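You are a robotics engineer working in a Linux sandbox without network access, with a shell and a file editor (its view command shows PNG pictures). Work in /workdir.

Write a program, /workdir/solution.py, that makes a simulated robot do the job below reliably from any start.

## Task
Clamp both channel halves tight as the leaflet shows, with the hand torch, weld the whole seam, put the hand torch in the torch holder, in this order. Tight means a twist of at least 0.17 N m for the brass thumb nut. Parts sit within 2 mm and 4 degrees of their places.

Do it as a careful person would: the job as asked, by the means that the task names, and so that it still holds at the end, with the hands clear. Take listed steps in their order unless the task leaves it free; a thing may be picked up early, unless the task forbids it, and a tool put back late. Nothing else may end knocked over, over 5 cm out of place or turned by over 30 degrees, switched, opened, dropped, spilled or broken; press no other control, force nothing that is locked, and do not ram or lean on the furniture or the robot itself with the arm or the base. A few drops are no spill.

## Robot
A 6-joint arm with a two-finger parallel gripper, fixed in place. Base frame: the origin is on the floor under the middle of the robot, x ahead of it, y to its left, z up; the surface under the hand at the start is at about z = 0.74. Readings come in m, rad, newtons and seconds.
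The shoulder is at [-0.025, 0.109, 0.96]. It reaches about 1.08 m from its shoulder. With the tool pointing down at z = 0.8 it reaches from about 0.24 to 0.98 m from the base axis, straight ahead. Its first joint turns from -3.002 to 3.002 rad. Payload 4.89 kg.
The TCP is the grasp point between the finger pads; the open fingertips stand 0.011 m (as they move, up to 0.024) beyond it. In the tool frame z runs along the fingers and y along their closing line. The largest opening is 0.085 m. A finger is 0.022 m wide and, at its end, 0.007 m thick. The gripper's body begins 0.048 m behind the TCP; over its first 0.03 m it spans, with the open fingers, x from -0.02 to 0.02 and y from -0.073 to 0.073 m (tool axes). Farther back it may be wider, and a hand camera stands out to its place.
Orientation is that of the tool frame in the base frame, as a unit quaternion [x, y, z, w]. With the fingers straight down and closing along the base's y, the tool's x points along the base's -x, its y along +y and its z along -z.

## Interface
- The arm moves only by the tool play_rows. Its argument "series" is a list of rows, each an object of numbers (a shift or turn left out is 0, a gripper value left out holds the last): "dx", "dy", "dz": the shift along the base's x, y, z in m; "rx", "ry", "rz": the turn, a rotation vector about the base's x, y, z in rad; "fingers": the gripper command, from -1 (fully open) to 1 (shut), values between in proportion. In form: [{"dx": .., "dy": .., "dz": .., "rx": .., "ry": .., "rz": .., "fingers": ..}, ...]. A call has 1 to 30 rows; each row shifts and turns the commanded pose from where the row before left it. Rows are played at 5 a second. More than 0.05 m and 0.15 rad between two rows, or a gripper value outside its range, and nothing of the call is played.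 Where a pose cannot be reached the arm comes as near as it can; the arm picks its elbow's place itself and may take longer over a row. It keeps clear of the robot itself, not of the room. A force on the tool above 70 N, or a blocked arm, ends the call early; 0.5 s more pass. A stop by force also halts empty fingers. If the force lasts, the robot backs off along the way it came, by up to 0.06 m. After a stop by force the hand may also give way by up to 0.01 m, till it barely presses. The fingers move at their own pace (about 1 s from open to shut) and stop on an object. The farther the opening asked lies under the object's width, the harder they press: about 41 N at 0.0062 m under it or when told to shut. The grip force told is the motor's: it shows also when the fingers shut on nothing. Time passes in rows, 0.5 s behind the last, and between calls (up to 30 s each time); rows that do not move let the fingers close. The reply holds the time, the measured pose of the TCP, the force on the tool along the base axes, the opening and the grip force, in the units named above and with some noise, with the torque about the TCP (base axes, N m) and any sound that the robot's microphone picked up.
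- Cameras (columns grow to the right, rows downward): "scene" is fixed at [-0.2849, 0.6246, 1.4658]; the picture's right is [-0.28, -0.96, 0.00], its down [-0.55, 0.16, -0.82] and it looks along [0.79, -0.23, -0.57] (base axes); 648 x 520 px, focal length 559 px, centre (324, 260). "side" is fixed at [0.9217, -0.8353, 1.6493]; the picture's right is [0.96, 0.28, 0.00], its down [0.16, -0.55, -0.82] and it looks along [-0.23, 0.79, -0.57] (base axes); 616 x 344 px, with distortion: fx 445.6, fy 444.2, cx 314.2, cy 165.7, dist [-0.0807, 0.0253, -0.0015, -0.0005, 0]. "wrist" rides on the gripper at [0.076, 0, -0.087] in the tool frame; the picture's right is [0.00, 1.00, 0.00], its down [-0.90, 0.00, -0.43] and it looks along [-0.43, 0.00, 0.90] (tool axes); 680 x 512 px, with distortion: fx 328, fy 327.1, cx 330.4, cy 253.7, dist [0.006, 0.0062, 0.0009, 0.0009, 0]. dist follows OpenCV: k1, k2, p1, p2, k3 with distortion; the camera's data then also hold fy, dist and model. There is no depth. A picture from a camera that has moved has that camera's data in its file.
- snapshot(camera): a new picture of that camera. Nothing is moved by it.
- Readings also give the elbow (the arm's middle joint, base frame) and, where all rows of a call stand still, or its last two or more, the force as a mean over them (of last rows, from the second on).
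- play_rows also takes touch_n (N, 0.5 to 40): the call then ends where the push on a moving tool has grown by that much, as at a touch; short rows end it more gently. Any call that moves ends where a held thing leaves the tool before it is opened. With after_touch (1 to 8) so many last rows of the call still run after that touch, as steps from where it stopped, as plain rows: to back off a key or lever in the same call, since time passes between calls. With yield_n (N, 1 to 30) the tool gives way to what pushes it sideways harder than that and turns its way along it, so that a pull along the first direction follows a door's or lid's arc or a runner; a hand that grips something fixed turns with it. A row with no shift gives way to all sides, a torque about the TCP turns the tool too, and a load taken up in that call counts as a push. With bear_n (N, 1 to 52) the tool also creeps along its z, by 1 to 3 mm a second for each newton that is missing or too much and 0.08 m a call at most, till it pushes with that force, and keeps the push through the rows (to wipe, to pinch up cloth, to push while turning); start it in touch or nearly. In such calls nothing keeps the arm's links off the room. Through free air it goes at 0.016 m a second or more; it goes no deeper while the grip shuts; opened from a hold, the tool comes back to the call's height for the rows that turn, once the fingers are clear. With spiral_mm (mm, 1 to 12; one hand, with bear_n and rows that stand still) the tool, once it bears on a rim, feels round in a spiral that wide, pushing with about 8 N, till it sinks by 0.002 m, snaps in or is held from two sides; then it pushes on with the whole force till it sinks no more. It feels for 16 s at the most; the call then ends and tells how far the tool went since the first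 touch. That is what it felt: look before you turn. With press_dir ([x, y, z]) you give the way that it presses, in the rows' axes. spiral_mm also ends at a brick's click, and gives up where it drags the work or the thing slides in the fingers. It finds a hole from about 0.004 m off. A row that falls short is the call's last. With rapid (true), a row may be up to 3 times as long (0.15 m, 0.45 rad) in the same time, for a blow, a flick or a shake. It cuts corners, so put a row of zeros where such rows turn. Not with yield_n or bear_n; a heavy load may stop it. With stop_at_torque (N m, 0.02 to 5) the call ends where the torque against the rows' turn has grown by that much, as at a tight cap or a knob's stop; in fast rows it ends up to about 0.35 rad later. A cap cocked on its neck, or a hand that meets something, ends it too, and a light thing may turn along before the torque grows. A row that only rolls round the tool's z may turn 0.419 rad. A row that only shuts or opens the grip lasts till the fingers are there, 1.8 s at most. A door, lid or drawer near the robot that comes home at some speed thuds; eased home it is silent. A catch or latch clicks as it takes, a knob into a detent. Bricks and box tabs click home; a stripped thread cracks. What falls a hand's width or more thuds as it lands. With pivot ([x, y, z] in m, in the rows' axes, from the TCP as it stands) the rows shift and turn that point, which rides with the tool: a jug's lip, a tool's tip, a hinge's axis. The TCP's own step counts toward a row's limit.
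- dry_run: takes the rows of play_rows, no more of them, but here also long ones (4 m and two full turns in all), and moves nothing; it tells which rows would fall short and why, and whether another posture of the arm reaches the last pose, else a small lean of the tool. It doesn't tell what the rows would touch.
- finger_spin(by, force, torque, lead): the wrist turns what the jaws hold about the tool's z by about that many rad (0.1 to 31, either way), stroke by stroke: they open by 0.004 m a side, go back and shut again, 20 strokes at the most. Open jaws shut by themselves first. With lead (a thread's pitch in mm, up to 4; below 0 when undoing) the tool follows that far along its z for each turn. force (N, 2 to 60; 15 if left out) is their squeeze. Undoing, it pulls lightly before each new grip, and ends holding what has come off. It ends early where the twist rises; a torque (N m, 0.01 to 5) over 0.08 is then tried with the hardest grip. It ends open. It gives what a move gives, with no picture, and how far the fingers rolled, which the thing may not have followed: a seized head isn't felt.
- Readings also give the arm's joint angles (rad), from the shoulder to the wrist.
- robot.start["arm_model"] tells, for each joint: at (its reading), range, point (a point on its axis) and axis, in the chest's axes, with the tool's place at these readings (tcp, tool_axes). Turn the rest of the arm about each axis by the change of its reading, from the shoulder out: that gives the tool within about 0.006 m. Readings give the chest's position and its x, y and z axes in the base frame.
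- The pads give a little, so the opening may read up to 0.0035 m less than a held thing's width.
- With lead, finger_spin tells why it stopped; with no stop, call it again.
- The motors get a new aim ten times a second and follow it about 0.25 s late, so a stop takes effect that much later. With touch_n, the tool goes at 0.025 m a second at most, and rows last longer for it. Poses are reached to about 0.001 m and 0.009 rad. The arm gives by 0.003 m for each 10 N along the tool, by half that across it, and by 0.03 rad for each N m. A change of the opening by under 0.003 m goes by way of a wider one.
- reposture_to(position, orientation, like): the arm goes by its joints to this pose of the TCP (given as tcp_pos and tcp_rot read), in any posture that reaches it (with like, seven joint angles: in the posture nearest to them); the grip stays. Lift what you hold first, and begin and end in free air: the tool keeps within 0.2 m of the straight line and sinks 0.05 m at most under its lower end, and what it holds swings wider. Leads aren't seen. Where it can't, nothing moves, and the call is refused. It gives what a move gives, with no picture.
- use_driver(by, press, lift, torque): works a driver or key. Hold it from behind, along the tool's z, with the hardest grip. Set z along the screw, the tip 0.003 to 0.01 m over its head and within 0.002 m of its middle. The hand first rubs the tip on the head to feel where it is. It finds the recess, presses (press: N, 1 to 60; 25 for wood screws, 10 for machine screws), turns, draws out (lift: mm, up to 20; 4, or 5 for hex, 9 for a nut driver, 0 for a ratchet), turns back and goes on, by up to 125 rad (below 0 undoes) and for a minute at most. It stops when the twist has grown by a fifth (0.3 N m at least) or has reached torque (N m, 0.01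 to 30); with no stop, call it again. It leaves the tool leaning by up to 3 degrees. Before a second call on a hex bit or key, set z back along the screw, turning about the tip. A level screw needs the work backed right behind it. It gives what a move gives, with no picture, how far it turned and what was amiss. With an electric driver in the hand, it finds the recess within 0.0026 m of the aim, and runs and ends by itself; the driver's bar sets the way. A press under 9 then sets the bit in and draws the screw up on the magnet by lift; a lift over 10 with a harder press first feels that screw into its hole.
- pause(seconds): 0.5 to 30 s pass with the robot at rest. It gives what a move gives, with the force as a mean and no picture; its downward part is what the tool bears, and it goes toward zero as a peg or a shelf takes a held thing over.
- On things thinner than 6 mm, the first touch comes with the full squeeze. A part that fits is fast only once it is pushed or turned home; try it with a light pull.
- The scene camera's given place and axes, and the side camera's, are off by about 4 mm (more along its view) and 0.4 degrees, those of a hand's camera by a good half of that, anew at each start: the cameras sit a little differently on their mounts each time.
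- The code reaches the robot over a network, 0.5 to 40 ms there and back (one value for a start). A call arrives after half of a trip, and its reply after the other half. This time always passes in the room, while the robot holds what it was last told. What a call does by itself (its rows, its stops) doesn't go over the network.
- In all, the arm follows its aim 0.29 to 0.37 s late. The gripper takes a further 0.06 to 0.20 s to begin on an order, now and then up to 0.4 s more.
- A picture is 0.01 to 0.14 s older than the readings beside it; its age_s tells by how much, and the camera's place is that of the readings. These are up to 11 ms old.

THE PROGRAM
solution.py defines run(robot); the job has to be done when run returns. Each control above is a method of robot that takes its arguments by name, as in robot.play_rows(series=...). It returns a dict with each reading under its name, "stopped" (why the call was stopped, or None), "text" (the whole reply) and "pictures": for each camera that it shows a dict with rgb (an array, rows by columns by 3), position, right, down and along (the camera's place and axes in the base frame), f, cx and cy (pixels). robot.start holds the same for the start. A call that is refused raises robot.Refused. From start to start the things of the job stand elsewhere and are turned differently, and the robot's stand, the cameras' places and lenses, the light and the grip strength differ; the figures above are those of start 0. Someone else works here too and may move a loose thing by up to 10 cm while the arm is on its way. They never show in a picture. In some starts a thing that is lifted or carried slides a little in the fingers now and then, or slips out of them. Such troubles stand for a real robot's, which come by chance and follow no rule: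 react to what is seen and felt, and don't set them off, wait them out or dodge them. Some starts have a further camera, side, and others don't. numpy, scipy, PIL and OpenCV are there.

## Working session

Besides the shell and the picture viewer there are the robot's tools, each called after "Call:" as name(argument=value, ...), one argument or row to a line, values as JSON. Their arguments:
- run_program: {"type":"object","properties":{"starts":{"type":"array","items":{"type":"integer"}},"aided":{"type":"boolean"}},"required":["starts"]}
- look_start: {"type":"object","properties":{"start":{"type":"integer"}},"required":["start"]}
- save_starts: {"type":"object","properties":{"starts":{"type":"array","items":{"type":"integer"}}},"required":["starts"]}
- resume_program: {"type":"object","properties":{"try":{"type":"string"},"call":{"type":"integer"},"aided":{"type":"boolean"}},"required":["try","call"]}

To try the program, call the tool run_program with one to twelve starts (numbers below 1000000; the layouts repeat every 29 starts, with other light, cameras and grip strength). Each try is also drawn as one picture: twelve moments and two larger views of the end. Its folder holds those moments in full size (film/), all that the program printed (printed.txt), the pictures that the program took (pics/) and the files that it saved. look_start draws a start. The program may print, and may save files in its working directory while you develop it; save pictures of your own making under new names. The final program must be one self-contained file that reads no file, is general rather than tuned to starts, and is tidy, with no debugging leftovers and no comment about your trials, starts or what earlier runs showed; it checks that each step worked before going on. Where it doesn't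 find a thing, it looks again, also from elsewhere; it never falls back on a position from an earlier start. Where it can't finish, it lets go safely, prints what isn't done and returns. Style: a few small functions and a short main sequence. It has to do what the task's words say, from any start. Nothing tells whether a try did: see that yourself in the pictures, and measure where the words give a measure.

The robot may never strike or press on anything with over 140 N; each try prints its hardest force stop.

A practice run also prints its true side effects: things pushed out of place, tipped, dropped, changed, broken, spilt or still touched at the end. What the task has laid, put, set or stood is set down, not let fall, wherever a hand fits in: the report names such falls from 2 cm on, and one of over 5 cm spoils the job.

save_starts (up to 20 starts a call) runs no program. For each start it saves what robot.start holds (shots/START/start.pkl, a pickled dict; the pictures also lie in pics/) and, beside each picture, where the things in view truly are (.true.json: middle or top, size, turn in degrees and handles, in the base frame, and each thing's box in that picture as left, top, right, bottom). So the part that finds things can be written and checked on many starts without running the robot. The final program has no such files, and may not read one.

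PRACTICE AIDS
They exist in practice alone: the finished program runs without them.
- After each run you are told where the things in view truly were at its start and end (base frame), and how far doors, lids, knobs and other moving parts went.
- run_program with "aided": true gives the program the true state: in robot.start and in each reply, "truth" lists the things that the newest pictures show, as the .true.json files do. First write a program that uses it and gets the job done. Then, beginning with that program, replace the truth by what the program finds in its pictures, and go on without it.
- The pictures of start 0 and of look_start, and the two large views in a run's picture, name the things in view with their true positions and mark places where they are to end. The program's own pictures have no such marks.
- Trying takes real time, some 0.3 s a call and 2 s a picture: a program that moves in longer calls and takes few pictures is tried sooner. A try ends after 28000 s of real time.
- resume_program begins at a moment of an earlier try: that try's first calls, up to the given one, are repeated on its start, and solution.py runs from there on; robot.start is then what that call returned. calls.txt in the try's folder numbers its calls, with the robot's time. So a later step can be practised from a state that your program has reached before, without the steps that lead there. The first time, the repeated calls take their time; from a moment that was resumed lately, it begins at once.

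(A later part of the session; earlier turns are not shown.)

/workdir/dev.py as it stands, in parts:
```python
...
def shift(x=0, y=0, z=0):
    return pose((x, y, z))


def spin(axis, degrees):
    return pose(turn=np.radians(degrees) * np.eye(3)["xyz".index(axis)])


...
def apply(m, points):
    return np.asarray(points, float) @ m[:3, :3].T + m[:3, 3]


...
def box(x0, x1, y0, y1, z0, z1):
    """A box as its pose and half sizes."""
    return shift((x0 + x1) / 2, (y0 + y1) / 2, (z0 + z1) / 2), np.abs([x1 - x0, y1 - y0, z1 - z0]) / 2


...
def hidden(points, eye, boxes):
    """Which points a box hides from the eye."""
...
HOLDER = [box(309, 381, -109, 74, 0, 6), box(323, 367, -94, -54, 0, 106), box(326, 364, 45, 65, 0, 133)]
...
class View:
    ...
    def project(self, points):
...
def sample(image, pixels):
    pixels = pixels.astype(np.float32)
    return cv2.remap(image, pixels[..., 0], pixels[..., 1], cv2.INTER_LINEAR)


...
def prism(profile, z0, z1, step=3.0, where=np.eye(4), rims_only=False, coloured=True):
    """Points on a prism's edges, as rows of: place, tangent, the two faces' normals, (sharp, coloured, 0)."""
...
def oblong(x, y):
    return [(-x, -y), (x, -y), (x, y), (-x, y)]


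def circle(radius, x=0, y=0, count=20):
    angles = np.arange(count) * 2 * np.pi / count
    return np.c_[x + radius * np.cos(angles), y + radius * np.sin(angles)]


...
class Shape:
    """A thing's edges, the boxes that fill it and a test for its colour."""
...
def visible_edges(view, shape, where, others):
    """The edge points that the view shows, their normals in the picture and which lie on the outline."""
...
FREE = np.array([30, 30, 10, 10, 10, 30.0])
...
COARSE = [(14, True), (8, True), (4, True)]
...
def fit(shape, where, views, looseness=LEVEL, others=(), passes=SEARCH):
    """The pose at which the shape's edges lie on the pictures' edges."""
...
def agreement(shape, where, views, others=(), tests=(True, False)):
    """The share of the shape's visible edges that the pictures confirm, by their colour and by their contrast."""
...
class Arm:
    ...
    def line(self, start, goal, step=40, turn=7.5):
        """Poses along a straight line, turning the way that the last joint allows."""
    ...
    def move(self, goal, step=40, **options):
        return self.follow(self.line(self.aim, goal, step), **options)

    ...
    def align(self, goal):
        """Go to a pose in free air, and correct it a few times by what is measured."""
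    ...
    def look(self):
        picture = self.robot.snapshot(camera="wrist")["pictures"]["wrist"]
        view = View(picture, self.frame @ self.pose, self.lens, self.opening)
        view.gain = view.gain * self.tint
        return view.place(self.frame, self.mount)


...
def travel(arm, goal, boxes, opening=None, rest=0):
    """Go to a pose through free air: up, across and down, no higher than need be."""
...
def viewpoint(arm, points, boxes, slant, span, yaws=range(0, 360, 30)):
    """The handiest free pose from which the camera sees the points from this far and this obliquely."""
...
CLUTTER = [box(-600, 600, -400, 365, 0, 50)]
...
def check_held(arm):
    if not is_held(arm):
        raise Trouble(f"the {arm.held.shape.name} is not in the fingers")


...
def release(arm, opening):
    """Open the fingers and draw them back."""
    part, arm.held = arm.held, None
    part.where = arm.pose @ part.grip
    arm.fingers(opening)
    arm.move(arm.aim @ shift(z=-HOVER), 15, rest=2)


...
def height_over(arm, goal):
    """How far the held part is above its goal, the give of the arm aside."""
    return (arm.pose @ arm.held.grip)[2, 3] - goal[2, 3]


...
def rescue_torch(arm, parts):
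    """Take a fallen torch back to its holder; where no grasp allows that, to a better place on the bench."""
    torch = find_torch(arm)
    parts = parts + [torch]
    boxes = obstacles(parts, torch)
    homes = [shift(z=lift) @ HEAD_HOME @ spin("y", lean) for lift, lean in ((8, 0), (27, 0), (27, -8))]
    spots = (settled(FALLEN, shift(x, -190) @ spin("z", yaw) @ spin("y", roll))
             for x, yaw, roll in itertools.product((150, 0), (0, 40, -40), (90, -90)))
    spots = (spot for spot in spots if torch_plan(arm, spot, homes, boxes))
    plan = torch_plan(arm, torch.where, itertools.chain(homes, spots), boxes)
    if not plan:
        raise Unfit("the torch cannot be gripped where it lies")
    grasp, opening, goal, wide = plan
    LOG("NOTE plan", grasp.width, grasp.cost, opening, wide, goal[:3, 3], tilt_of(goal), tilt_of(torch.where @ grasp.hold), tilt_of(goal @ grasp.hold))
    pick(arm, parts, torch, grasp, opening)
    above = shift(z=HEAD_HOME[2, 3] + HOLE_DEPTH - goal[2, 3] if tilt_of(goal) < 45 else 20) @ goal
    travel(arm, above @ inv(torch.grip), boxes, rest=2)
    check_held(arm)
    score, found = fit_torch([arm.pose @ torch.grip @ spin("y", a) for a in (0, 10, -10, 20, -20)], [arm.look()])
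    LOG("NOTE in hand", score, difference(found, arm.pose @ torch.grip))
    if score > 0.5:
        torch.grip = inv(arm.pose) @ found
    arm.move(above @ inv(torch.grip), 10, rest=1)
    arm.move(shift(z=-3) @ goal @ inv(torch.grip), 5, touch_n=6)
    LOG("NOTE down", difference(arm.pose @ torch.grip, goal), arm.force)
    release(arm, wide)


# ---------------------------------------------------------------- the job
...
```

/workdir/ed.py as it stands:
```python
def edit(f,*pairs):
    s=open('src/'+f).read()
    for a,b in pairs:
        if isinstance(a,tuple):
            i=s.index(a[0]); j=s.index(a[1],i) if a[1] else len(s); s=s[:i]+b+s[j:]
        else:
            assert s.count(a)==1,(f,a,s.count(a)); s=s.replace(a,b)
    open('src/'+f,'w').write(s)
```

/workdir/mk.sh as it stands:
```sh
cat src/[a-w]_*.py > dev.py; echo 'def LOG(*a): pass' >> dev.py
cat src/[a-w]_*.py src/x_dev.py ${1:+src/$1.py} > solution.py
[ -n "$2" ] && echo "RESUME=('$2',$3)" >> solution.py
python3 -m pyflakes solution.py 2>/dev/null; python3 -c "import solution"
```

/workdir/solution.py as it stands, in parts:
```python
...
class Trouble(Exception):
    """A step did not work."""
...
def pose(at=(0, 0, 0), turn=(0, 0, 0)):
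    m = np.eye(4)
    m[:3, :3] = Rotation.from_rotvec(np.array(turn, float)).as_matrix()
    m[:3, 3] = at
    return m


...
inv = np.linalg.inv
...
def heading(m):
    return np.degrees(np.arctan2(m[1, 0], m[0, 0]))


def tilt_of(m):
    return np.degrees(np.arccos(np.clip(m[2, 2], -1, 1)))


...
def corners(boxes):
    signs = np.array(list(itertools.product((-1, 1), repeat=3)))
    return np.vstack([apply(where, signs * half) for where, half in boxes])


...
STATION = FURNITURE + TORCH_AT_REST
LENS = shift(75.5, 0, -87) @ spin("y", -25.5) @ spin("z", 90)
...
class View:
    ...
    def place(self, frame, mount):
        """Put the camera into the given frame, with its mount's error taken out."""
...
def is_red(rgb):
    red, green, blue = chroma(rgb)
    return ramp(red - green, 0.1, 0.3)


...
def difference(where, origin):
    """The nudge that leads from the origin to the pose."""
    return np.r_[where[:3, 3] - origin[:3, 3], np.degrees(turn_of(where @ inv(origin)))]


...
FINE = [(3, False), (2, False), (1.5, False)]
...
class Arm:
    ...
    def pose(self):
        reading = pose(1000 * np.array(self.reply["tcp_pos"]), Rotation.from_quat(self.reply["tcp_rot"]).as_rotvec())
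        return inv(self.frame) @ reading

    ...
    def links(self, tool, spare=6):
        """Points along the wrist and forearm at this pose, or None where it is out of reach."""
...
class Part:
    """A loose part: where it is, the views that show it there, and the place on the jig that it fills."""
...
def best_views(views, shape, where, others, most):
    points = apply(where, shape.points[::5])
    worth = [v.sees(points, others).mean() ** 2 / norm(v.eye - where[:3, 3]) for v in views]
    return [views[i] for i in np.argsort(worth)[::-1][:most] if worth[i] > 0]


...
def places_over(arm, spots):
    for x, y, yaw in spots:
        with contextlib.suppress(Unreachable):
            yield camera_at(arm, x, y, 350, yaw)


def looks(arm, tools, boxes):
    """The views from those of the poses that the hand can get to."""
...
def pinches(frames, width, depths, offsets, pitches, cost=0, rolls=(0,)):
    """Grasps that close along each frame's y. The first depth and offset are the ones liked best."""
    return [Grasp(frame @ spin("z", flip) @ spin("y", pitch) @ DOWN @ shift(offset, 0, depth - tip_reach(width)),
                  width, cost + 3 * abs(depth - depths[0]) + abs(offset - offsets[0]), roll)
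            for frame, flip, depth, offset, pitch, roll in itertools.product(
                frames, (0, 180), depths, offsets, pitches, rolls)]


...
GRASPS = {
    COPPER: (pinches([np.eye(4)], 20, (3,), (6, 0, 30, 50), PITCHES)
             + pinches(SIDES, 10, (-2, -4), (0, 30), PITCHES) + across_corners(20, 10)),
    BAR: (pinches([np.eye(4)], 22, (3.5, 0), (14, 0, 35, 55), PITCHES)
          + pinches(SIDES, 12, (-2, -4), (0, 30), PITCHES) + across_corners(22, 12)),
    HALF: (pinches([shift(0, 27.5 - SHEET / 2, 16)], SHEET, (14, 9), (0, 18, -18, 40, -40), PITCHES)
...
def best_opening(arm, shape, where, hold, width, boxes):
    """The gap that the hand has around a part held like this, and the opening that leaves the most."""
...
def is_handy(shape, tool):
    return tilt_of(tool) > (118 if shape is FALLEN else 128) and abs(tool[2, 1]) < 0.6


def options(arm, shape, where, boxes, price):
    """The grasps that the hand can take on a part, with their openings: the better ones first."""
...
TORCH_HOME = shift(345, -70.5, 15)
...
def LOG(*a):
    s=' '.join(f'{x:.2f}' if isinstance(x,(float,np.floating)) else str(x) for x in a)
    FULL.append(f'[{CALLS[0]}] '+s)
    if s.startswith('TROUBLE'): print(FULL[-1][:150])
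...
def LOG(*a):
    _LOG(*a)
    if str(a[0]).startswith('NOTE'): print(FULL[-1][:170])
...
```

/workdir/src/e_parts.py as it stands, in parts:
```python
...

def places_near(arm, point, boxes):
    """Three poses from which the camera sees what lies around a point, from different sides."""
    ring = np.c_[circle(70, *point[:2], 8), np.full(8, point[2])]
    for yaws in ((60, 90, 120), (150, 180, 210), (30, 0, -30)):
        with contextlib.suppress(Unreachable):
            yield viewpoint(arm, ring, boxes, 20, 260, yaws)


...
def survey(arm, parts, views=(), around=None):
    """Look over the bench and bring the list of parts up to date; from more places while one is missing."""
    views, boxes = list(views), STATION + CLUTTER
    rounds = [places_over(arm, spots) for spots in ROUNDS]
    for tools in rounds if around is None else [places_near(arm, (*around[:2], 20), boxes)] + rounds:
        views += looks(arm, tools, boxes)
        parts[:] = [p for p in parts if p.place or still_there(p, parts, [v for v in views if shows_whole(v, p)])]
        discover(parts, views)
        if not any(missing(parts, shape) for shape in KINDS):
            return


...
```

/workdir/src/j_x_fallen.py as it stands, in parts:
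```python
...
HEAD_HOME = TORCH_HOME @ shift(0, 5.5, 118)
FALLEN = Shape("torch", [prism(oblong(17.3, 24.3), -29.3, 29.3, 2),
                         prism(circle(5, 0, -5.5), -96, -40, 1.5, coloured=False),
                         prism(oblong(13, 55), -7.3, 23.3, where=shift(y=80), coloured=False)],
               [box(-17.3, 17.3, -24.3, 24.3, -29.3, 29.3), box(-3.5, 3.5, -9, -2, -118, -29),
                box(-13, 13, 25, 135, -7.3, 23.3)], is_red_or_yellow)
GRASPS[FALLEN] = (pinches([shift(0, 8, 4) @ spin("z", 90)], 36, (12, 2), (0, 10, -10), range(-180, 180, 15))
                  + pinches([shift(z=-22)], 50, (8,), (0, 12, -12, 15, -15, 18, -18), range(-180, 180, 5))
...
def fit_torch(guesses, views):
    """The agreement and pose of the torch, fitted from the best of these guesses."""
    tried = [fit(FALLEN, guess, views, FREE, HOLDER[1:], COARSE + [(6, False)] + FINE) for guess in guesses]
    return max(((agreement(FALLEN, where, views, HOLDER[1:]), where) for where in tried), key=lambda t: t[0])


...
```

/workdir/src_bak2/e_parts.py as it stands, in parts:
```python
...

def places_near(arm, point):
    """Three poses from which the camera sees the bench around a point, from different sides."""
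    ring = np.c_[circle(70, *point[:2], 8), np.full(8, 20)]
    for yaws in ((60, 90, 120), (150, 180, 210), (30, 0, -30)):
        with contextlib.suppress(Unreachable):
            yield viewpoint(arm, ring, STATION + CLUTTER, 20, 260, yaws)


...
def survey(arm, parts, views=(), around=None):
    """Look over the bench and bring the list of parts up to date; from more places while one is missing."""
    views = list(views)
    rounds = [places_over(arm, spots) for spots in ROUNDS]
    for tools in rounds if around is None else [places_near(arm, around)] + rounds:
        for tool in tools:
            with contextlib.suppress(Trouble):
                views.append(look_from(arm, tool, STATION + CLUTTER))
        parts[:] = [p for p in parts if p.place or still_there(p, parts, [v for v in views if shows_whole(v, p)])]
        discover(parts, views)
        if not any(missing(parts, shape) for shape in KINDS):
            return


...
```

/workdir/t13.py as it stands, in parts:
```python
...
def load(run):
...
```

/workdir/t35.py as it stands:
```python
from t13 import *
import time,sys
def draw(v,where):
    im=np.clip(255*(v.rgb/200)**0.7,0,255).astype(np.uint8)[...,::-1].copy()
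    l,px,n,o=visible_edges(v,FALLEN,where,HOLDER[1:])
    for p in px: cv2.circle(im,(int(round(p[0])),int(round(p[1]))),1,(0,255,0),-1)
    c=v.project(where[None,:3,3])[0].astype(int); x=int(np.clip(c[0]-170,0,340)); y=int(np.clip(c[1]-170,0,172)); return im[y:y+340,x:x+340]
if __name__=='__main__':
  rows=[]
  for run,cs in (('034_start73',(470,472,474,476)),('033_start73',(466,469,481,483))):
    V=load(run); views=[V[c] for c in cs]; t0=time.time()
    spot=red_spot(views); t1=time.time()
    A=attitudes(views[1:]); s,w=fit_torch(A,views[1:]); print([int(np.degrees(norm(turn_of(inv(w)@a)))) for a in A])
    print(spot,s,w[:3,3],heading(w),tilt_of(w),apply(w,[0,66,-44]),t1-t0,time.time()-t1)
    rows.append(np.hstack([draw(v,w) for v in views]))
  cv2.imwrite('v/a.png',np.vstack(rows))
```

View /workdir/v/a.png

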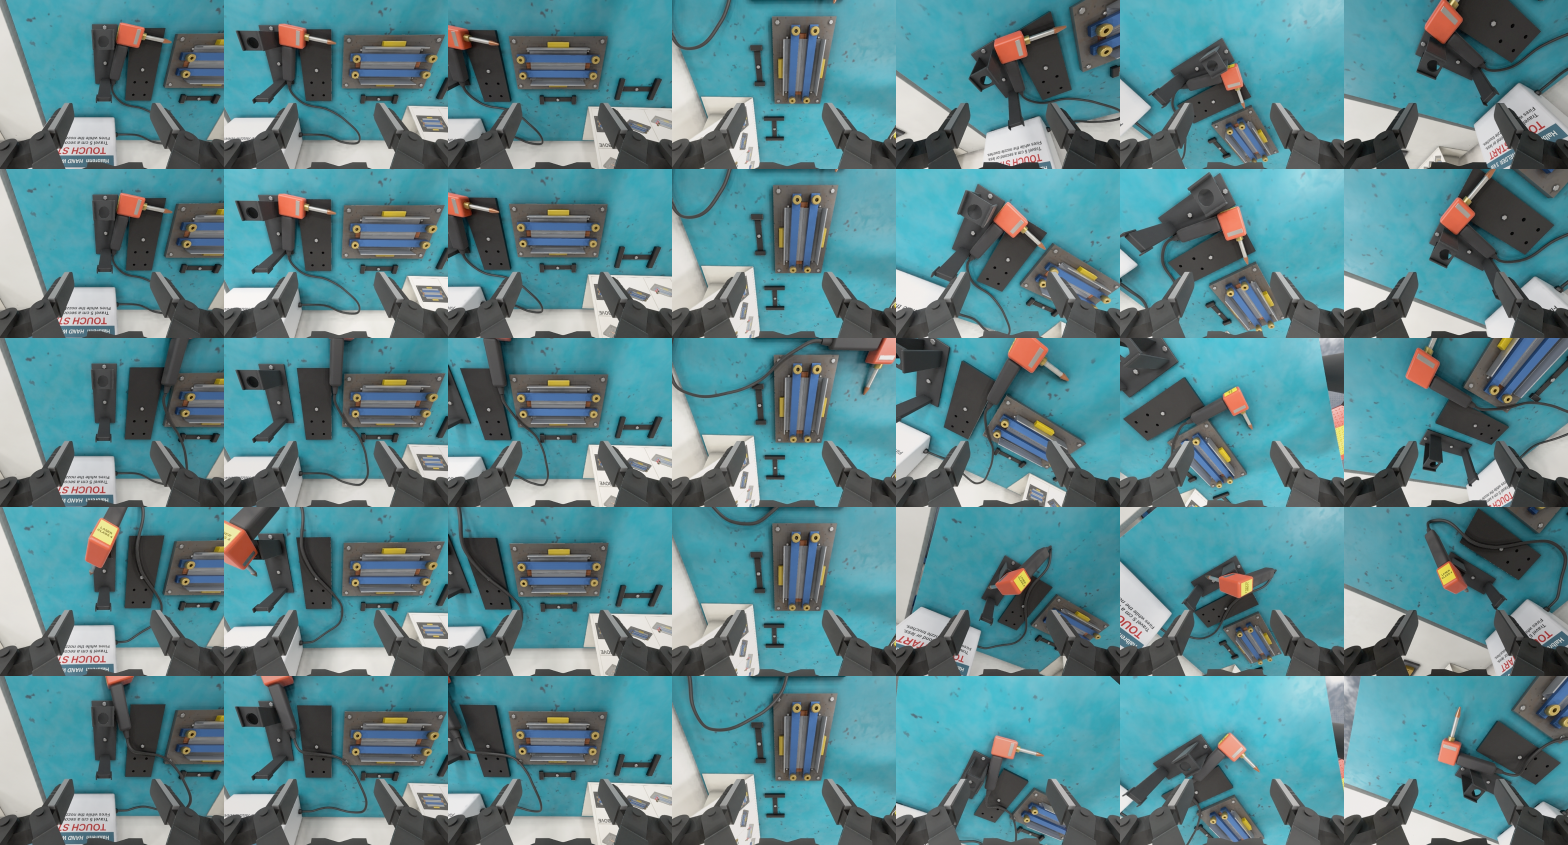

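```bash
cd /workdir && cat > /tmp/e.py <<'EOF'
from ed import edit
edit('j_x_fallen.py',
(('FALLEN = Shape','GRASPS[FALLEN]'),'''FALLEN = Shape("torch", [prism(oblong(17.3, 24.3), -29.3, 29.3, 2.5),
                         prism(oblong(13, 52), -7.3, 23.3, where=shift(y=80), coloured=False)]
               + [prism(circle(radius, 0, -5.5, 12), low, high, 1.5, coloured=False)
                  for radius, low, high in ((7.5, -38, -30), (5, -93, -40), (2.5, -118, -112))],
               [box(-17.3, 17.3, -24.3, 24.3, -29.3, 29.3), box(-3.5, 3.5, -9, -2, -118, -29),
                box(-13, 13, 25, 135, -7.3, 23.3)], is_red_or_yellow)
'''))
EOF
PYTHONPATH=. python3 /tmp/e.py; sh mk.sh; cat > t37.py <<'EOF'
from t35 import *
def big(v,where,k=2,r=170):
    im=cv2.resize(np.clip(255*(v.rgb/160)**0.6,0,255).astype(np.uint8)[...,::-1],None,fx=k,fy=k,interpolation=cv2.INTER_CUBIC)
    l,px,n,o=visible_edges(v,FALLEN,where,HOLDER[1:])
    for p in px: cv2.circle(im,tuple(np.round(p*k+(k-1)/2).astype(int).tolist()),1,(0,255,0),-1)
    c=v.project(apply(where,[[0,30,-25]]))[0].astype(int); x=int(np.clip(c[0]-r,0,680-2*r)); y=int(np.clip(c[1]-r,0,512-2*r)); return im[k*y:k*(y+2*r),k*x:k*(x+2*r)]
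if __name__=='__main__':
    V=load('035_start73')
    vs=[V[c] for c in (501,503,505,507,521,523,525,527)]
    s,w=fit_torch([shift(280.3,-82.6,35)@spin('z',a)@spin('y',r) for a in (-20,-10,0,10) for r in (90,-90)],vs); print(s,w)
    V2=load('034_start73'); vs2=[V2[c] for c in (472,474,476,478,480)]
    s,w2=fit_torch([shift(187.7,28.8,32)@spin('z',a)@spin('y',r) for a in (-65,) for r in (90,-90)],vs2); print(s,w2)
    cv2.imwrite('v/a.png',np.vstack([np.hstack([big(V[507],w),big(V[523],w)]),np.hstack([big(V2[478],w2),big(V2[480],w2)])]))
EOF
python3 t37.py
```

```text
0.5235831622050949 [[  0.051   0.214   0.976 279.189]
 [ -0.092   0.974  -0.208 -82.568]
 [ -0.995  -0.079   0.069  33.433]
 [  0.      0.      0.      1.   ]]
0.6022882331314396 [[ -0.021   0.885   0.466 186.918]
 [ -0.07    0.463  -0.884  28.92 ]
 [ -0.997  -0.051   0.052  35.434]
 [  0.      0.      0.      1.   ]]
```

View /workdir/v/a.png

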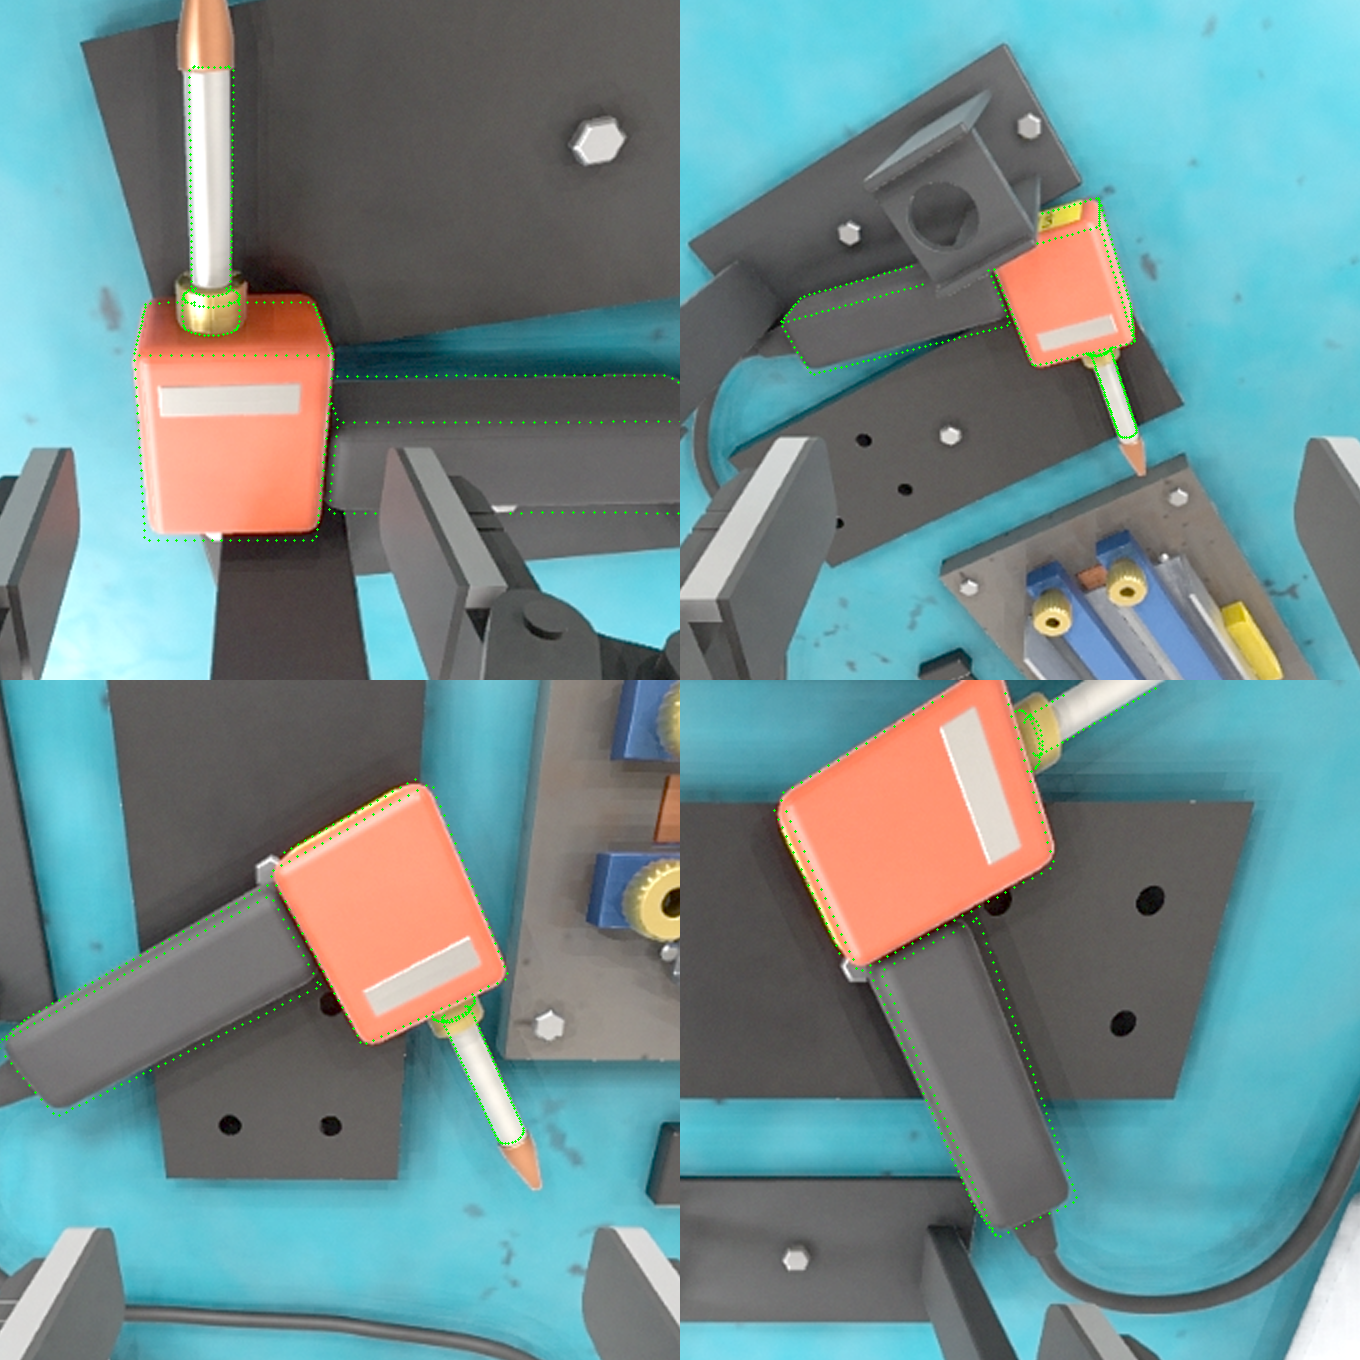

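```bash
cd /workdir && cat > t38.py <<'EOF'
from t37 import *
V2=load('034_start73'); vs2=[V2[c] for c in (472,474,476,478,480)]
HEADONLY=Shape('h',[prism(oblong(17.3,24.3),-29.3,29.3,2)],FALLEN.solids,is_red_or_yellow)
w=shift(187.7,28.8,30)@spin('z',-62.3)@spin('y',90)
w=fit(HEADONLY,w,vs2,SLID:=np.array([30,30,5,.001,.001,30]),HOLDER[1:],COARSE+[(3,True)]*3); print(w)
w=fit(HEADONLY,w,vs2,FREE,HOLDER[1:],[(3,True)]*3); print(w)
k=5; ys,zs=np.arange(-35,170,1/k),np.arange(40,-125,-1/k)
ims=[]
for v,x in ((V2[478],0),(V2[478],-13)):
    P=np.stack(np.broadcast_arrays(x,ys[None],zs[:,None]),-1)
    im=np.clip(255*(sample(v.rgb,v.project(apply(w,P)))/160)**0.6,0,255).astype(np.uint8)[...,::-1].copy()
    for y in range(-30,170,10): cv2.line(im,((y+35)*k,0),((y+35)*k,2000),(0,255,0) if y==0 else (0,90,0),1)
    for z in range(-120,41,10): cv2.line(im,(0,(40-z)*k),(2000,(40-z)*k),(0,255,0) if z==0 else (0,90,0),1)
    ims.append(im)
cv2.imwrite('v/a.png',np.hstack([ims[0][:,:400],ims[1]]))
EOF
python3 t38.py
```

```text
[[  0.      0.878   0.479 188.848]
 [ -0.      0.479  -0.878  28.154]
 [ -1.      0.      0.     33.373]
 [  0.      0.      0.      1.   ]]
[[  0.015   0.877   0.48  188.793]
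 [ -0.019   0.48   -0.877  28.368]
 [ -1.      0.004   0.023  33.738]
 [  0.      0.      0.      1.   ]]
```

View /workdir/v/a.png

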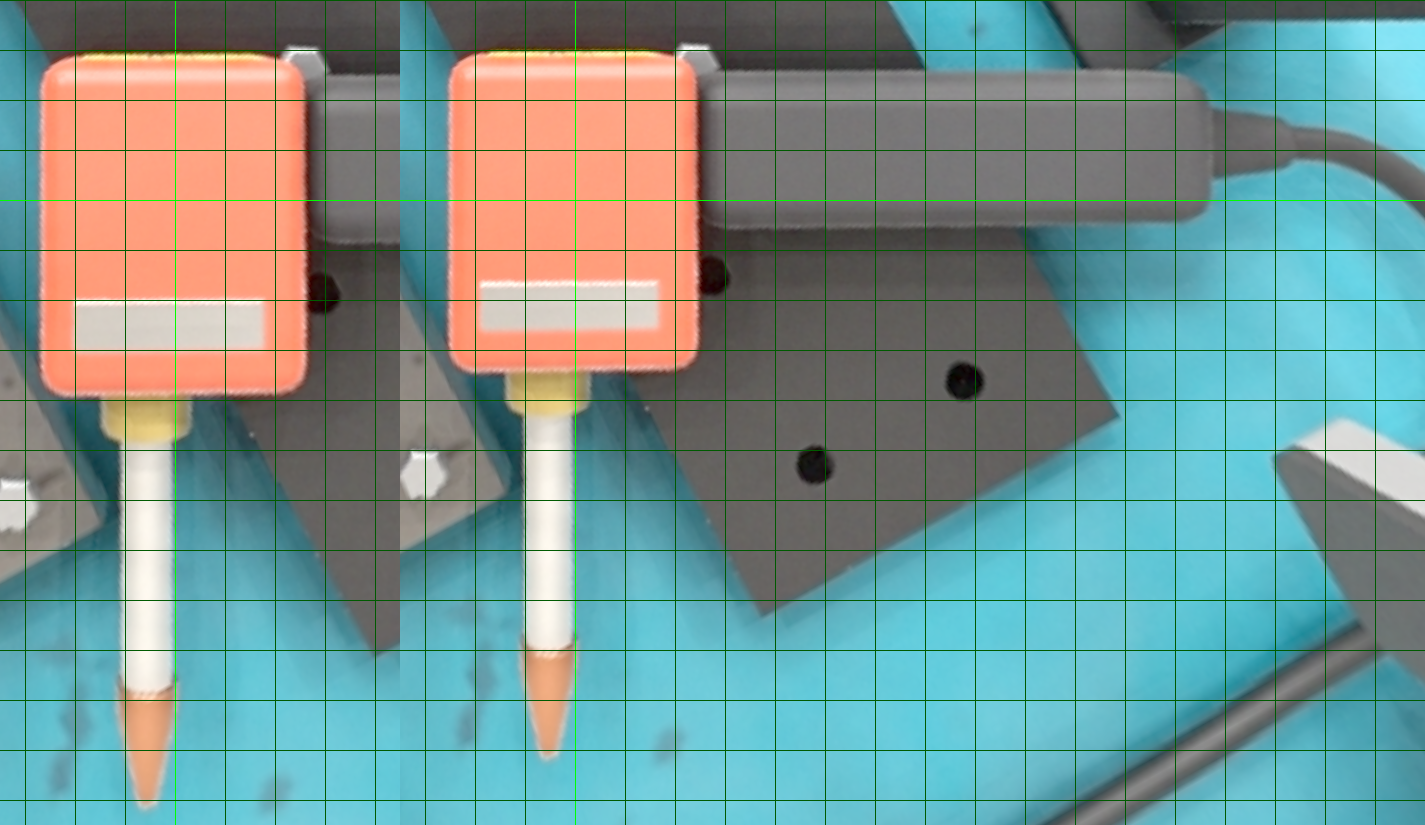

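```bash
cd /workdir && cat > t38.py <<'EOF'
from t37 import *
import dev as D
V2=load('034_start73'); V=load('035_start73'); V3=load('033_start73')
sets=[([V2[c] for c in (472,474,476,478,480)],shift(188.8,28.2,31)@spin('z',-61.4)@spin('y',90)),
 ([V[c] for c in (501,503,505,507,521,523,525,527)],shift(280.3,-82.6,33)@spin('z',-12.4)@spin('y',90)),
 ([V3[c] for c in (466,469,481,483)],shift(305.7,25.7,148)@spin('z',-22)@spin('x',-11.5))]
def make(p):
    return Shape('t',[prism(oblong(p['a'],p['b']),-p['c'],p['c'],2.5),prism(oblong(p['hx'],(p['ye']-28)/2),p['z0'],p['z1'],where=shift(y=(p['ye']+28)/2),coloured=False)]
      +[prism(circle(r,0,p['y'],12),lo,hi,1.5,coloured=False) for r,lo,hi in ((p['rc'],p['zc'],-p['c']-1),(p['rb'],p['zn'],p['zc']-1))],
      [box(-p['a'],p['a'],-p['b'],p['b'],-p['c'],p['c']),box(-3.5,3.5,-9,-2,-118,-29),box(-p['hx'],p['hx'],25,p['ye'],p['z0'],p['z1'])],is_red_or_yellow)
p=dict(a=17,b=24.3,c=31,hx=12,ye=127,z0=-4,z1=26,y=-5.7,rc=8.5,zc=-42,rb=5,zn=-94)
def score(p,keep=False):
    S=make(p); out=[]
    for i,(vs,w) in enumerate(sets):
        w=fit(S,w,vs,FREE,HOLDER[1:],[(4,True),(4,False),(3,False),(2,False)]); out.append(agreement(S,w,vs,HOLDER[1:]))
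        if keep: sets[i]=(vs,w); print(w[:3,3],w[2,:3],out[-1])
    return np.mean(out)
best=score(p,True)
for step in (1,1,.5,.5):
    for k in p:
        for d in (step,-step):
            q=dict(p); q[k]+=d*(2 if k in('ye','zn') else 1); s=score(q)
            if s>best+.001: best,p=s,q; break
    best=score(p,True); print(best,p,flush=True)
EOF
timeout 570 python3 t38.py
```

```text
[187.106  30.077  32.32 ] [-1.    -0.001 -0.002] 0.7311014414661682
[278.706 -82.116  32.276] [-0.996 -0.087  0.003] 0.7068641959940454
[306.263  26.154 148.296] [ 0.072 -0.204  0.976] 0.6792219720657884
[187.151  30.051  31.956] [-1.     0.004 -0.   ] 0.7570724169530307
[278.983 -82.023  31.776] [-0.996 -0.084  0.003] 0.7150373491127329
[306.211  26.32  148.242] [ 0.073 -0.205  0.976] 0.6874068227395169
0.7198388629350935 {'a': 17, 'b': 24.3, 'c': 31, 'hx': 12, 'ye': 127, 'z0': -4, 'z1': 26, 'y': -5.7, 'rc': 9.5, 'zc': -43, 'rb': 5, 'zn': -94}
[187.15   30.08   31.936] [-1.     0.004  0.001] 0.7609269150035326
[278.981 -81.99   31.763] [-0.997 -0.082  0.003] 0.7177624451894935
[306.286  26.24  148.358] [ 0.072 -0.204  0.976] 0.6877859869413229
0.722158449044783 {'a': 17, 'b': 24.3, 'c': 31, 'hx': 12, 'ye': 129, 'z0': -4, 'z1': 26, 'y': -5.7, 'rc': 9.5, 'zc': -43, 'rb': 5, 'zn': -94}
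[187.095  30.129  31.791] [-1.    -0.001  0.002] 0.7640704348277779
[278.972 -81.959  31.737] [-0.997 -0.081  0.002] 0.7229250585692821
[306.274  26.201 148.399] [ 0.072 -0.204  0.976] 0.6893586664983132
0.7254513866317911 {'a': 17, 'b': 24.3, 'c': 31, 'hx': 12, 'ye': 130.0, 'z0': -4, 'z1': 26, 'y': -5.7, 'rc': 9.5, 'zc': -43, 'rb': 5, 'zn': -94}
[187.092  30.128  31.8  ] [-1.    -0.001  0.003] 0.763525047857944
[278.976 -81.958  31.718] [-0.997 -0.08   0.002] 0.72209423521805
[306.292  26.221 148.375] [ 0.072 -0.204  0.976] 0.6907462253882654
0.7254551694880864 {'a': 17, 'b': 24.3, 'c': 31, 'hx': 12, 'ye': 130.0, 'z0': -4, 'z1': 26, 'y': -5.7, 'rc': 9.5, 'zc': -43, 'rb': 5, 'zn': -94}
```

```bash
cd /workdir && cat > src/j_x_fallen.py <<'EOF'


# ---------------------------------------------------------------- a torch that has slipped out

HEAD_HOME = TORCH_HOME @ shift(0, 5.7, 117.5)
FALLEN = Shape("torch", [prism(oblong(17, 24.3), -31, 31, 2.5),
                         prism(oblong(12, 51), -4, 26, where=shift(y=79), coloured=False)]
               + [prism(circle(radius, 0, -5.7, 12), low, high, 1.5, coloured=False)
                  for radius, low, high in ((9, -43, -32), (5, -94, -44), (2.5, -117, -111))],
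               [box(-17, 17, -24.3, 24.3, -31, 31), box(-1.5, 1.5, -7.2, -4.2, -117, -31),
                box(-12, 12, 24, 130, -4, 26)], is_red_or_yellow)
FALLEN_MARKS = [(is_red_or_yellow, corners([box(-15, 15, -22, 22, -28, 28)])),
                (is_yellow, [(0, 0, 31), (0, -6, -37)]), (is_dark, [(0, y, 11) for y in (45, 70, 95, 120)])]
GRASPS[FALLEN] = (pinches([shift(0, 8, 4) @ spin("z", 90)], 36, (12, 2), (0, 10, -10), range(-180, 180, 15))
                  + pinches([shift(z=-22)], 50, (10,), (0, 9, -9, 12, -12, 15, -15, 18, -18), range(-180, 180, 5))
                  + pinches([shift(0, 50, 11) @ spin("x", 90)], 32, (9, 4), (0,), range(-180, 180, 15), 10))
TORCH_CLUTTER = [box(-300, 560, -300, 220, 0, 175)]
HOLE_DEPTH = 103


def red_spot(views):
    """The point over the bench where the views agree most on the red of the torch's head."""
    points = np.mgrid[-200:500:5, -280:260:5, 15:170:5].reshape(3, 140, -1).transpose(1, 2, 0)
    votes = sum(sample(cv2.GaussianBlur(is_red(v.rgb), (0, 0), 16), v.project(points)) for v in views)
    return points[votes >= 0.97 * votes.max()].mean(0)


def attitudes(spot, views):
    """Poses round a spot: lying flat, and those that best put head, label, collar and handle on their colours."""
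    turns, votes = Rotation.random(20000, random_state=0), 0
    for view, (colour, marks) in itertools.product(views, FALLEN_MARKS):
        pixels = view.project(spot + np.einsum("tij,mj->tmi", turns.as_matrix(), marks))
        votes += sample(cv2.blur(colour(view.rgb * view.gain), (9, 9)), pixels).mean(1)
    flat = [shift(*spot) @ spin("z", yaw) @ spin("y", 90) for yaw in range(0, 180, 15)]
    return flat + [pose(spot, turns[i].as_rotvec()) for i in np.argsort(-votes)[:40]]


def fit_torch(guesses, views, looseness=FREE, others=HOLDER[1:]):
    """The agreement and pose of the torch, fitted from the best of these guesses."""
    tried = [fit(FALLEN, guess, views, looseness, others, COARSE + [(6, False)] + FINE) for guess in guesses]
    return max(((agreement(FALLEN, where, views, others), where) for where in tried), key=lambda t: t[0])


def torch_pose(views):
    spot = red_spot(views)
    views = best_views(views, FALLEN, shift(*spot), HOLDER[1:], 4)
    _, where = fit_torch(attitudes(spot, views), views)
    return fit_torch([where @ pose(turn=turn) for turn in Rotation.create_group("O").as_rotvec()], views)


def find_torch(arm):
    """Look over the jig and the holder for the torch, then at it from four sides."""
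    boxes = STATION + TORCH_CLUTTER
    views = looks(arm, places_over(arm, [(330, -90, 90), (300, -220, 90), (60, -220, 90), (60, -60, 90)]), boxes)
    spot = red_spot(views)
    around = [(*(spot - 130 * spin("z", yaw)[:3, 0])[:2], yaw) for yaw in (0, 60, 120, 180)]
    score, where = torch_pose(views + looks(arm, places_over(arm, around), boxes))
    LOG("NOTE torch", score, where[:3, 3], heading(where), tilt_of(where), apply(where, [0, 66, -44]))
    if score < 0.55:
        raise Trouble("the torch is not in sight")
    return Part(FALLEN, where)


def torch_in_fingers(view, grip):
    """The agreement and pose, in the tool's frame, of a torch that may have swung between the pads."""
    swung = [shift(z=10) @ spin("y", angle) @ shift(z=-10) @ grip for angle in range(-30, 31, 3)]
    return fit_torch(swung, [view], np.array([4, 0.5, 4, 0.5, 2, 0.5]), ())


def torch_plan(arm, where, goals, boxes):
    """A grasp that suits both the torch where it lies and a goal, with that goal and the openings; or None."""
    def price(grasp):
        tool = goal @ grasp.hold
        if is_handy(FALLEN, tool) and arm.links(shift(z=75) @ tool) is not None:
            return 0.3 * (180 - tilt_of(tool)) - 15 * apply(grasp.hold, LENS[:3, 3])[2] / -100 + 15 * (grasp.hold[1, 0] > 0.1)
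        return None

    for goal in goals:
        for grasp, opening in itertools.islice(options(arm, FALLEN, where, boxes, price), 12):
            gap, wide = best_opening(arm, FALLEN, goal, grasp.hold, grasp.width, boxes)
            if gap > 0.5:
                return grasp, opening, goal, wide
    return None
EOF
sed -n '/^def rescue_torch/,$p' <(cat solution.py | sed '/^# -* the job/,$d') > /tmp/rescue.txt; printf '\n\n' >> src/j_x_fallen.py; cat /tmp/rescue.txt >> src/j_x_fallen.py; sh mk.sh; cat > t38.py <<'EOF'
from t37 import *
V2=load('034_start73'); V=load('035_start73'); V3=load('033_start73'); ks=list(V)
def job(i):
    if i==0: vs=[V2[c] for c in (470,472,474,476)]
    elif i==1: vs=[V3[c] for c in (466,469,481,483)]
    else: j=ks.index(i); vs=[V[c] for c in ks[j-6:j+1]]
    t0=time.time(); s,w=torch_pose(vs); print(i,round(s,2),w[:3,3],tilt_of(w),apply(w,[0,66,-44]),time.time()-t0,flush=True)
    return draw(vs[-2],w)
if __name__=='__main__':
    from multiprocessing import Pool
    ims=Pool(2).map(job,[0,1,487,505,525,556,588,617])
    row=[]
    for c,above in ((536,shift(150,-190,37.3)@spin('y',90)),(536,shift(150,-190,37.3)@spin('y',-90)),(597,shift(345,-65,236)),(626,shift(345,-65,236))):
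        v=V[c]; g=inv(v.tool)@above; fr=v.frame@v.tool; v.place(fr,v.mount); s,f=torch_in_fingers(v,g); v.place(v.frame,v.mount)
        w=v.tool@f; print(c,s,difference(w,above),apply(w,[0,-5.7,-117])); row.append(draw(v,w))
    cv2.imwrite('v/a.png',np.vstack([np.hstack(ims[:4]),np.hstack(ims[4:]),np.hstack(row)]))
EOF
timeout 570 python3 t38.py
```

```text
1 0.67 [306.082  26.618 147.823] 12.684187230024406 [331.333  76.135  91.233] 38.06325387954712
0 0.81 [187.022  30.755  31.476] 90.14621107803981 [224.204 100.806  29.943] 46.12931299209595
487 0.73 [278.881 -81.809  31.019] 89.92387161307829 [248.963  -8.49   26.407] 31.617894172668457
505 0.72 [279.148 -82.02   31.672] 89.49522107674974 [249.232  -8.609  28.87 ] 32.3724250793457
525 0.75 [278.776 -81.867  31.816] 89.58012895589619 [248.962  -8.503  27.247] 29.573063373565674
556 0.72 [ 150.749 -188.531   23.197] 79.69048366211686 [ 109.573 -120.967   17.569] 28.117602825164795
588 0.66 [344.088 -81.974 140.345] 43.839376636125344 [335.374 -96.787  62.907] 36.46598720550537
617 0.7 [ 310.239 -167.894   21.299] 89.38383078834424 [ 251.282 -115.738   31.085] 31.482858419418335
536 0.5760564390627965 [ 6.306  1.424 -2.726 -0.828  5.502 -0.839] [  39.778 -192.485   45.865]
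536 0.41556617323466316 [ 5.609  1.035 -2.238 -1.536  5.612 -0.194] [ 272.035 -195.212   23.781]
597 0.5187397022763958 [-0.788  8.902  0.541  6.893 -0.152  0.77 ] [344.503 -47.713 119.703]
626 0.7778085574474329 [ 5.385  2.218 -2.833 -0.002  4.201  1.587] [341.973 -68.603 116.476]
```

View /workdir/v/a.png

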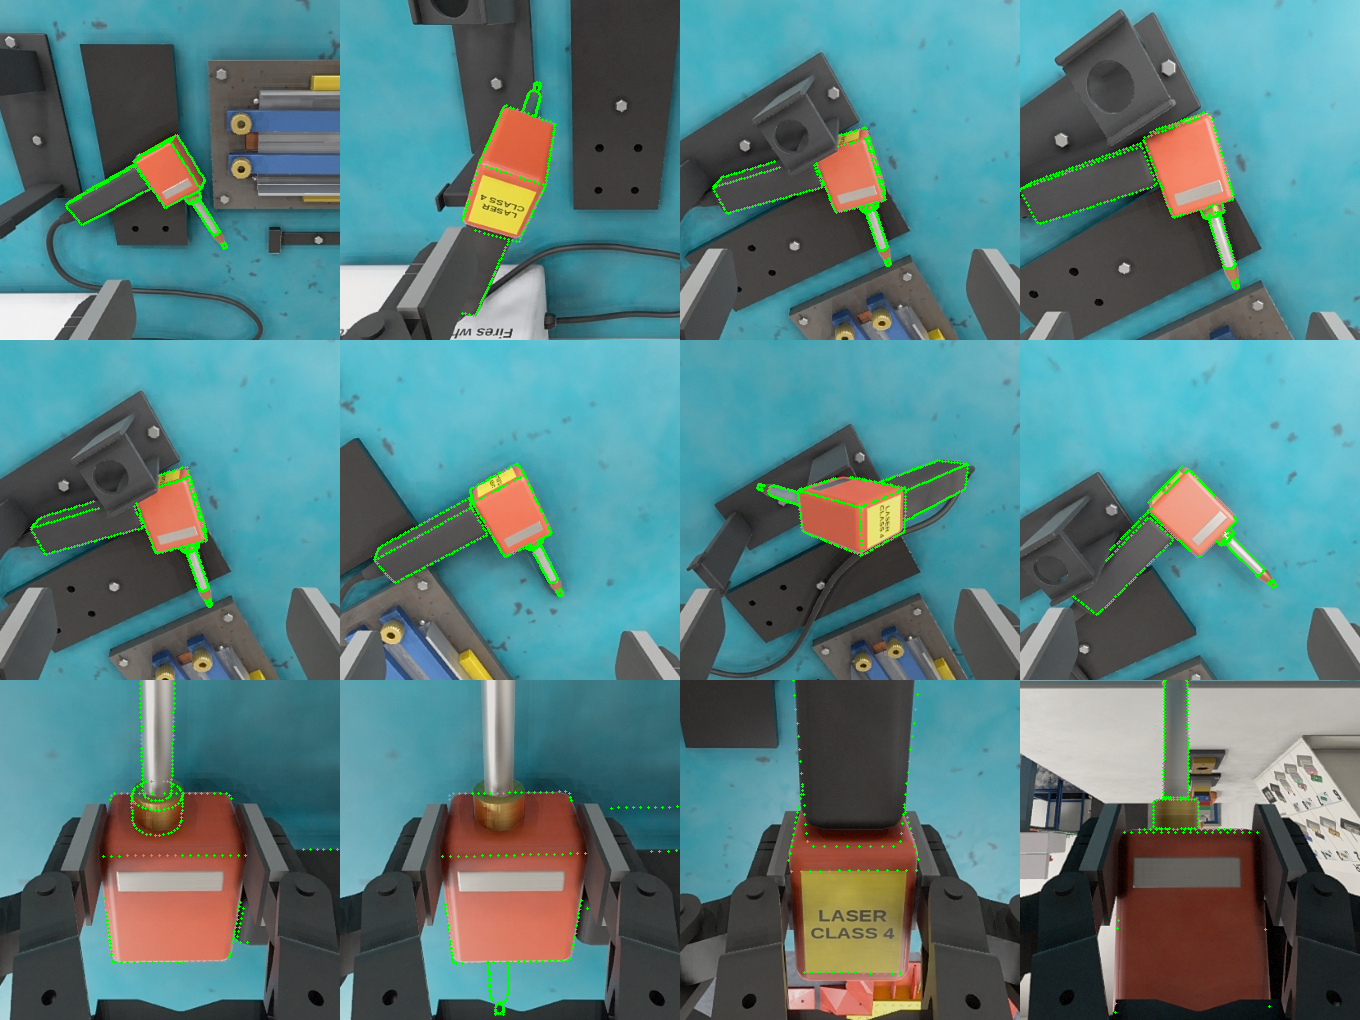

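```bash
cd /workdir && cat > /tmp/e.py <<'EOF'
from ed import edit
edit('j_x_fallen.py',
(('def torch_in_fingers','def torch_plan'),'''def regauge(arm):
    """See how the fallen torch hangs in the fingers: it may have swung between the pads."""
    check_held(arm)
    view = arm.look().place(arm.frame @ arm.pose, arm.mount)
    swung = [shift(z=10) @ spin("y", angle) @ shift(z=-10) @ arm.held.grip for angle in range(-36, 37, 3)]
    score, grip = fit_torch(swung, [view], np.array([4, 0.5, 4, 0.5, 2, 0.5]), ())
    LOG("NOTE in hand", score, difference(grip, arm.held.grip))
    if score > 0.55:
        arm.held.grip = grip


'''),
(('        if is_handy(FALLEN, tool)','    for goal in goals'),'''        if not is_handy(FALLEN, tool) or arm.links(shift(z=75) @ tool) is None:
            return None
        nozzle_hidden = hidden(np.array([(0, -6, -94.0)]), apply(grasp.hold, LENS[:3, 3]), FALLEN.solids[::2])[0]
        return 0.3 * (180 - tilt_of(tool)) + 50 * nozzle_hidden

'''),
('shift(x, -190)','shift(x, -240)'),
(('    travel(arm, above',None),'''    travel(arm, above @ inv(torch.grip), boxes, rest=2)
    for _ in range(2):
        for _ in range(2):
            arm.move(above @ inv(torch.grip), 10, rest=2)
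            regauge(arm)
        arm.align(above @ inv(torch.grip))
        arm.move(shift(z=-3) @ goal @ inv(torch.grip), 5, touch_n=6)
        LOG("NOTE down", difference(arm.pose @ torch.grip, goal), arm.force)
        if height_over(arm, goal) < 15:
            break
    release(arm, wide)
'''))
edit('e_parts.py',
('''def places_near(arm, point, boxes):
    """Three poses from which the camera sees what lies around a point, from different sides."""
    ring = np.c_[circle(70, *point[:2], 8), np.full(8, point[2])]''','''def places_near(arm, point):
    """Three poses from which the camera sees the bench around a point, from different sides."""
    ring = np.c_[circle(70, *point[:2], 8), np.full(8, 20)]'''),
('viewpoint(arm, ring, boxes, 20','viewpoint(arm, ring, STATION + CLUTTER, 20'),
('''    views, boxes = list(views), STATION + CLUTTER
''','''    views = list(views)
'''),
('places_near(arm, (*around[:2], 20), boxes)','places_near(arm, around)'),
('views += looks(arm, tools, boxes)','views += looks(arm, tools, STATION + CLUTTER)'))
EOF
PYTHONPATH=. python3 /tmp/e.py; sh mk.sh y_tmp; sed -n '/^def torch_plan/,$p' src/j_x_fallen.py
```

```text
def torch_plan(arm, where, goals, boxes):
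    """A grasp that suits both the torch where it lies and a goal, with that goal and the openings; or None."""
    def price(grasp):
        tool = goal @ grasp.hold
        if not is_handy(FALLEN, tool) or arm.links(shift(z=75) @ tool) is None:
            return None
        nozzle_hidden = hidden(np.array([(0, -6, -94.0)]), apply(grasp.hold, LENS[:3, 3]), FALLEN.solids[::2])[0]
        return 0.3 * (180 - tilt_of(tool)) + 50 * nozzle_hidden

    for goal in goals:
        for grasp, opening in itertools.islice(options(arm, FALLEN, where, boxes, price), 12):
            gap, wide = best_opening(arm, FALLEN, goal, grasp.hold, grasp.width, boxes)
            if gap > 0.5:
                return grasp, opening, goal, wide
    return None


def rescue_torch(arm, parts):
    """Take a fallen torch back to its holder; where no grasp allows that, to a better place on the bench."""
    torch = find_torch(arm)
    parts = parts + [torch]
    boxes = obstacles(parts, torch)
    homes = [shift(z=lift) @ HEAD_HOME @ spin("y", lean) for lift, lean in ((8, 0), (27, 0), (27, -8))]
    spots = (settled(FALLEN, shift(x, -240) @ spin("z", yaw) @ spin("y", roll))
             for x, yaw, roll in itertools.product((150, 0), (0, 40, -40), (90, -90)))
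    spots = (spot for spot in spots if torch_plan(arm, spot, homes, boxes))
    plan = torch_plan(arm, torch.where, itertools.chain(homes, spots), boxes)
    if not plan:
        raise Unfit("the torch cannot be gripped where it lies")
    grasp, opening, goal, wide = plan
    LOG("NOTE plan", grasp.width, grasp.cost, opening, wide, goal[:3, 3], tilt_of(goal), tilt_of(torch.where @ grasp.hold), tilt_of(goal @ grasp.hold))
    pick(arm, parts, torch, grasp, opening)
    above = shift(z=HEAD_HOME[2, 3] + HOLE_DEPTH - goal[2, 3] if tilt_of(goal) < 45 else 20) @ goal
    travel(arm, above @ inv(torch.grip), boxes, rest=2)
    for _ in range(2):
        for _ in range(2):
            arm.move(above @ inv(torch.grip), 10, rest=2)
            regauge(arm)
        arm.align(above @ inv(torch.grip))
        arm.move(shift(z=-3) @ goal @ inv(torch.grip), 5, touch_n=6)
        LOG("NOTE down", difference(arm.pose @ torch.grip, goal), arm.force)
        if height_over(arm, goal) < 15:
            break
    release(arm, wide)
```

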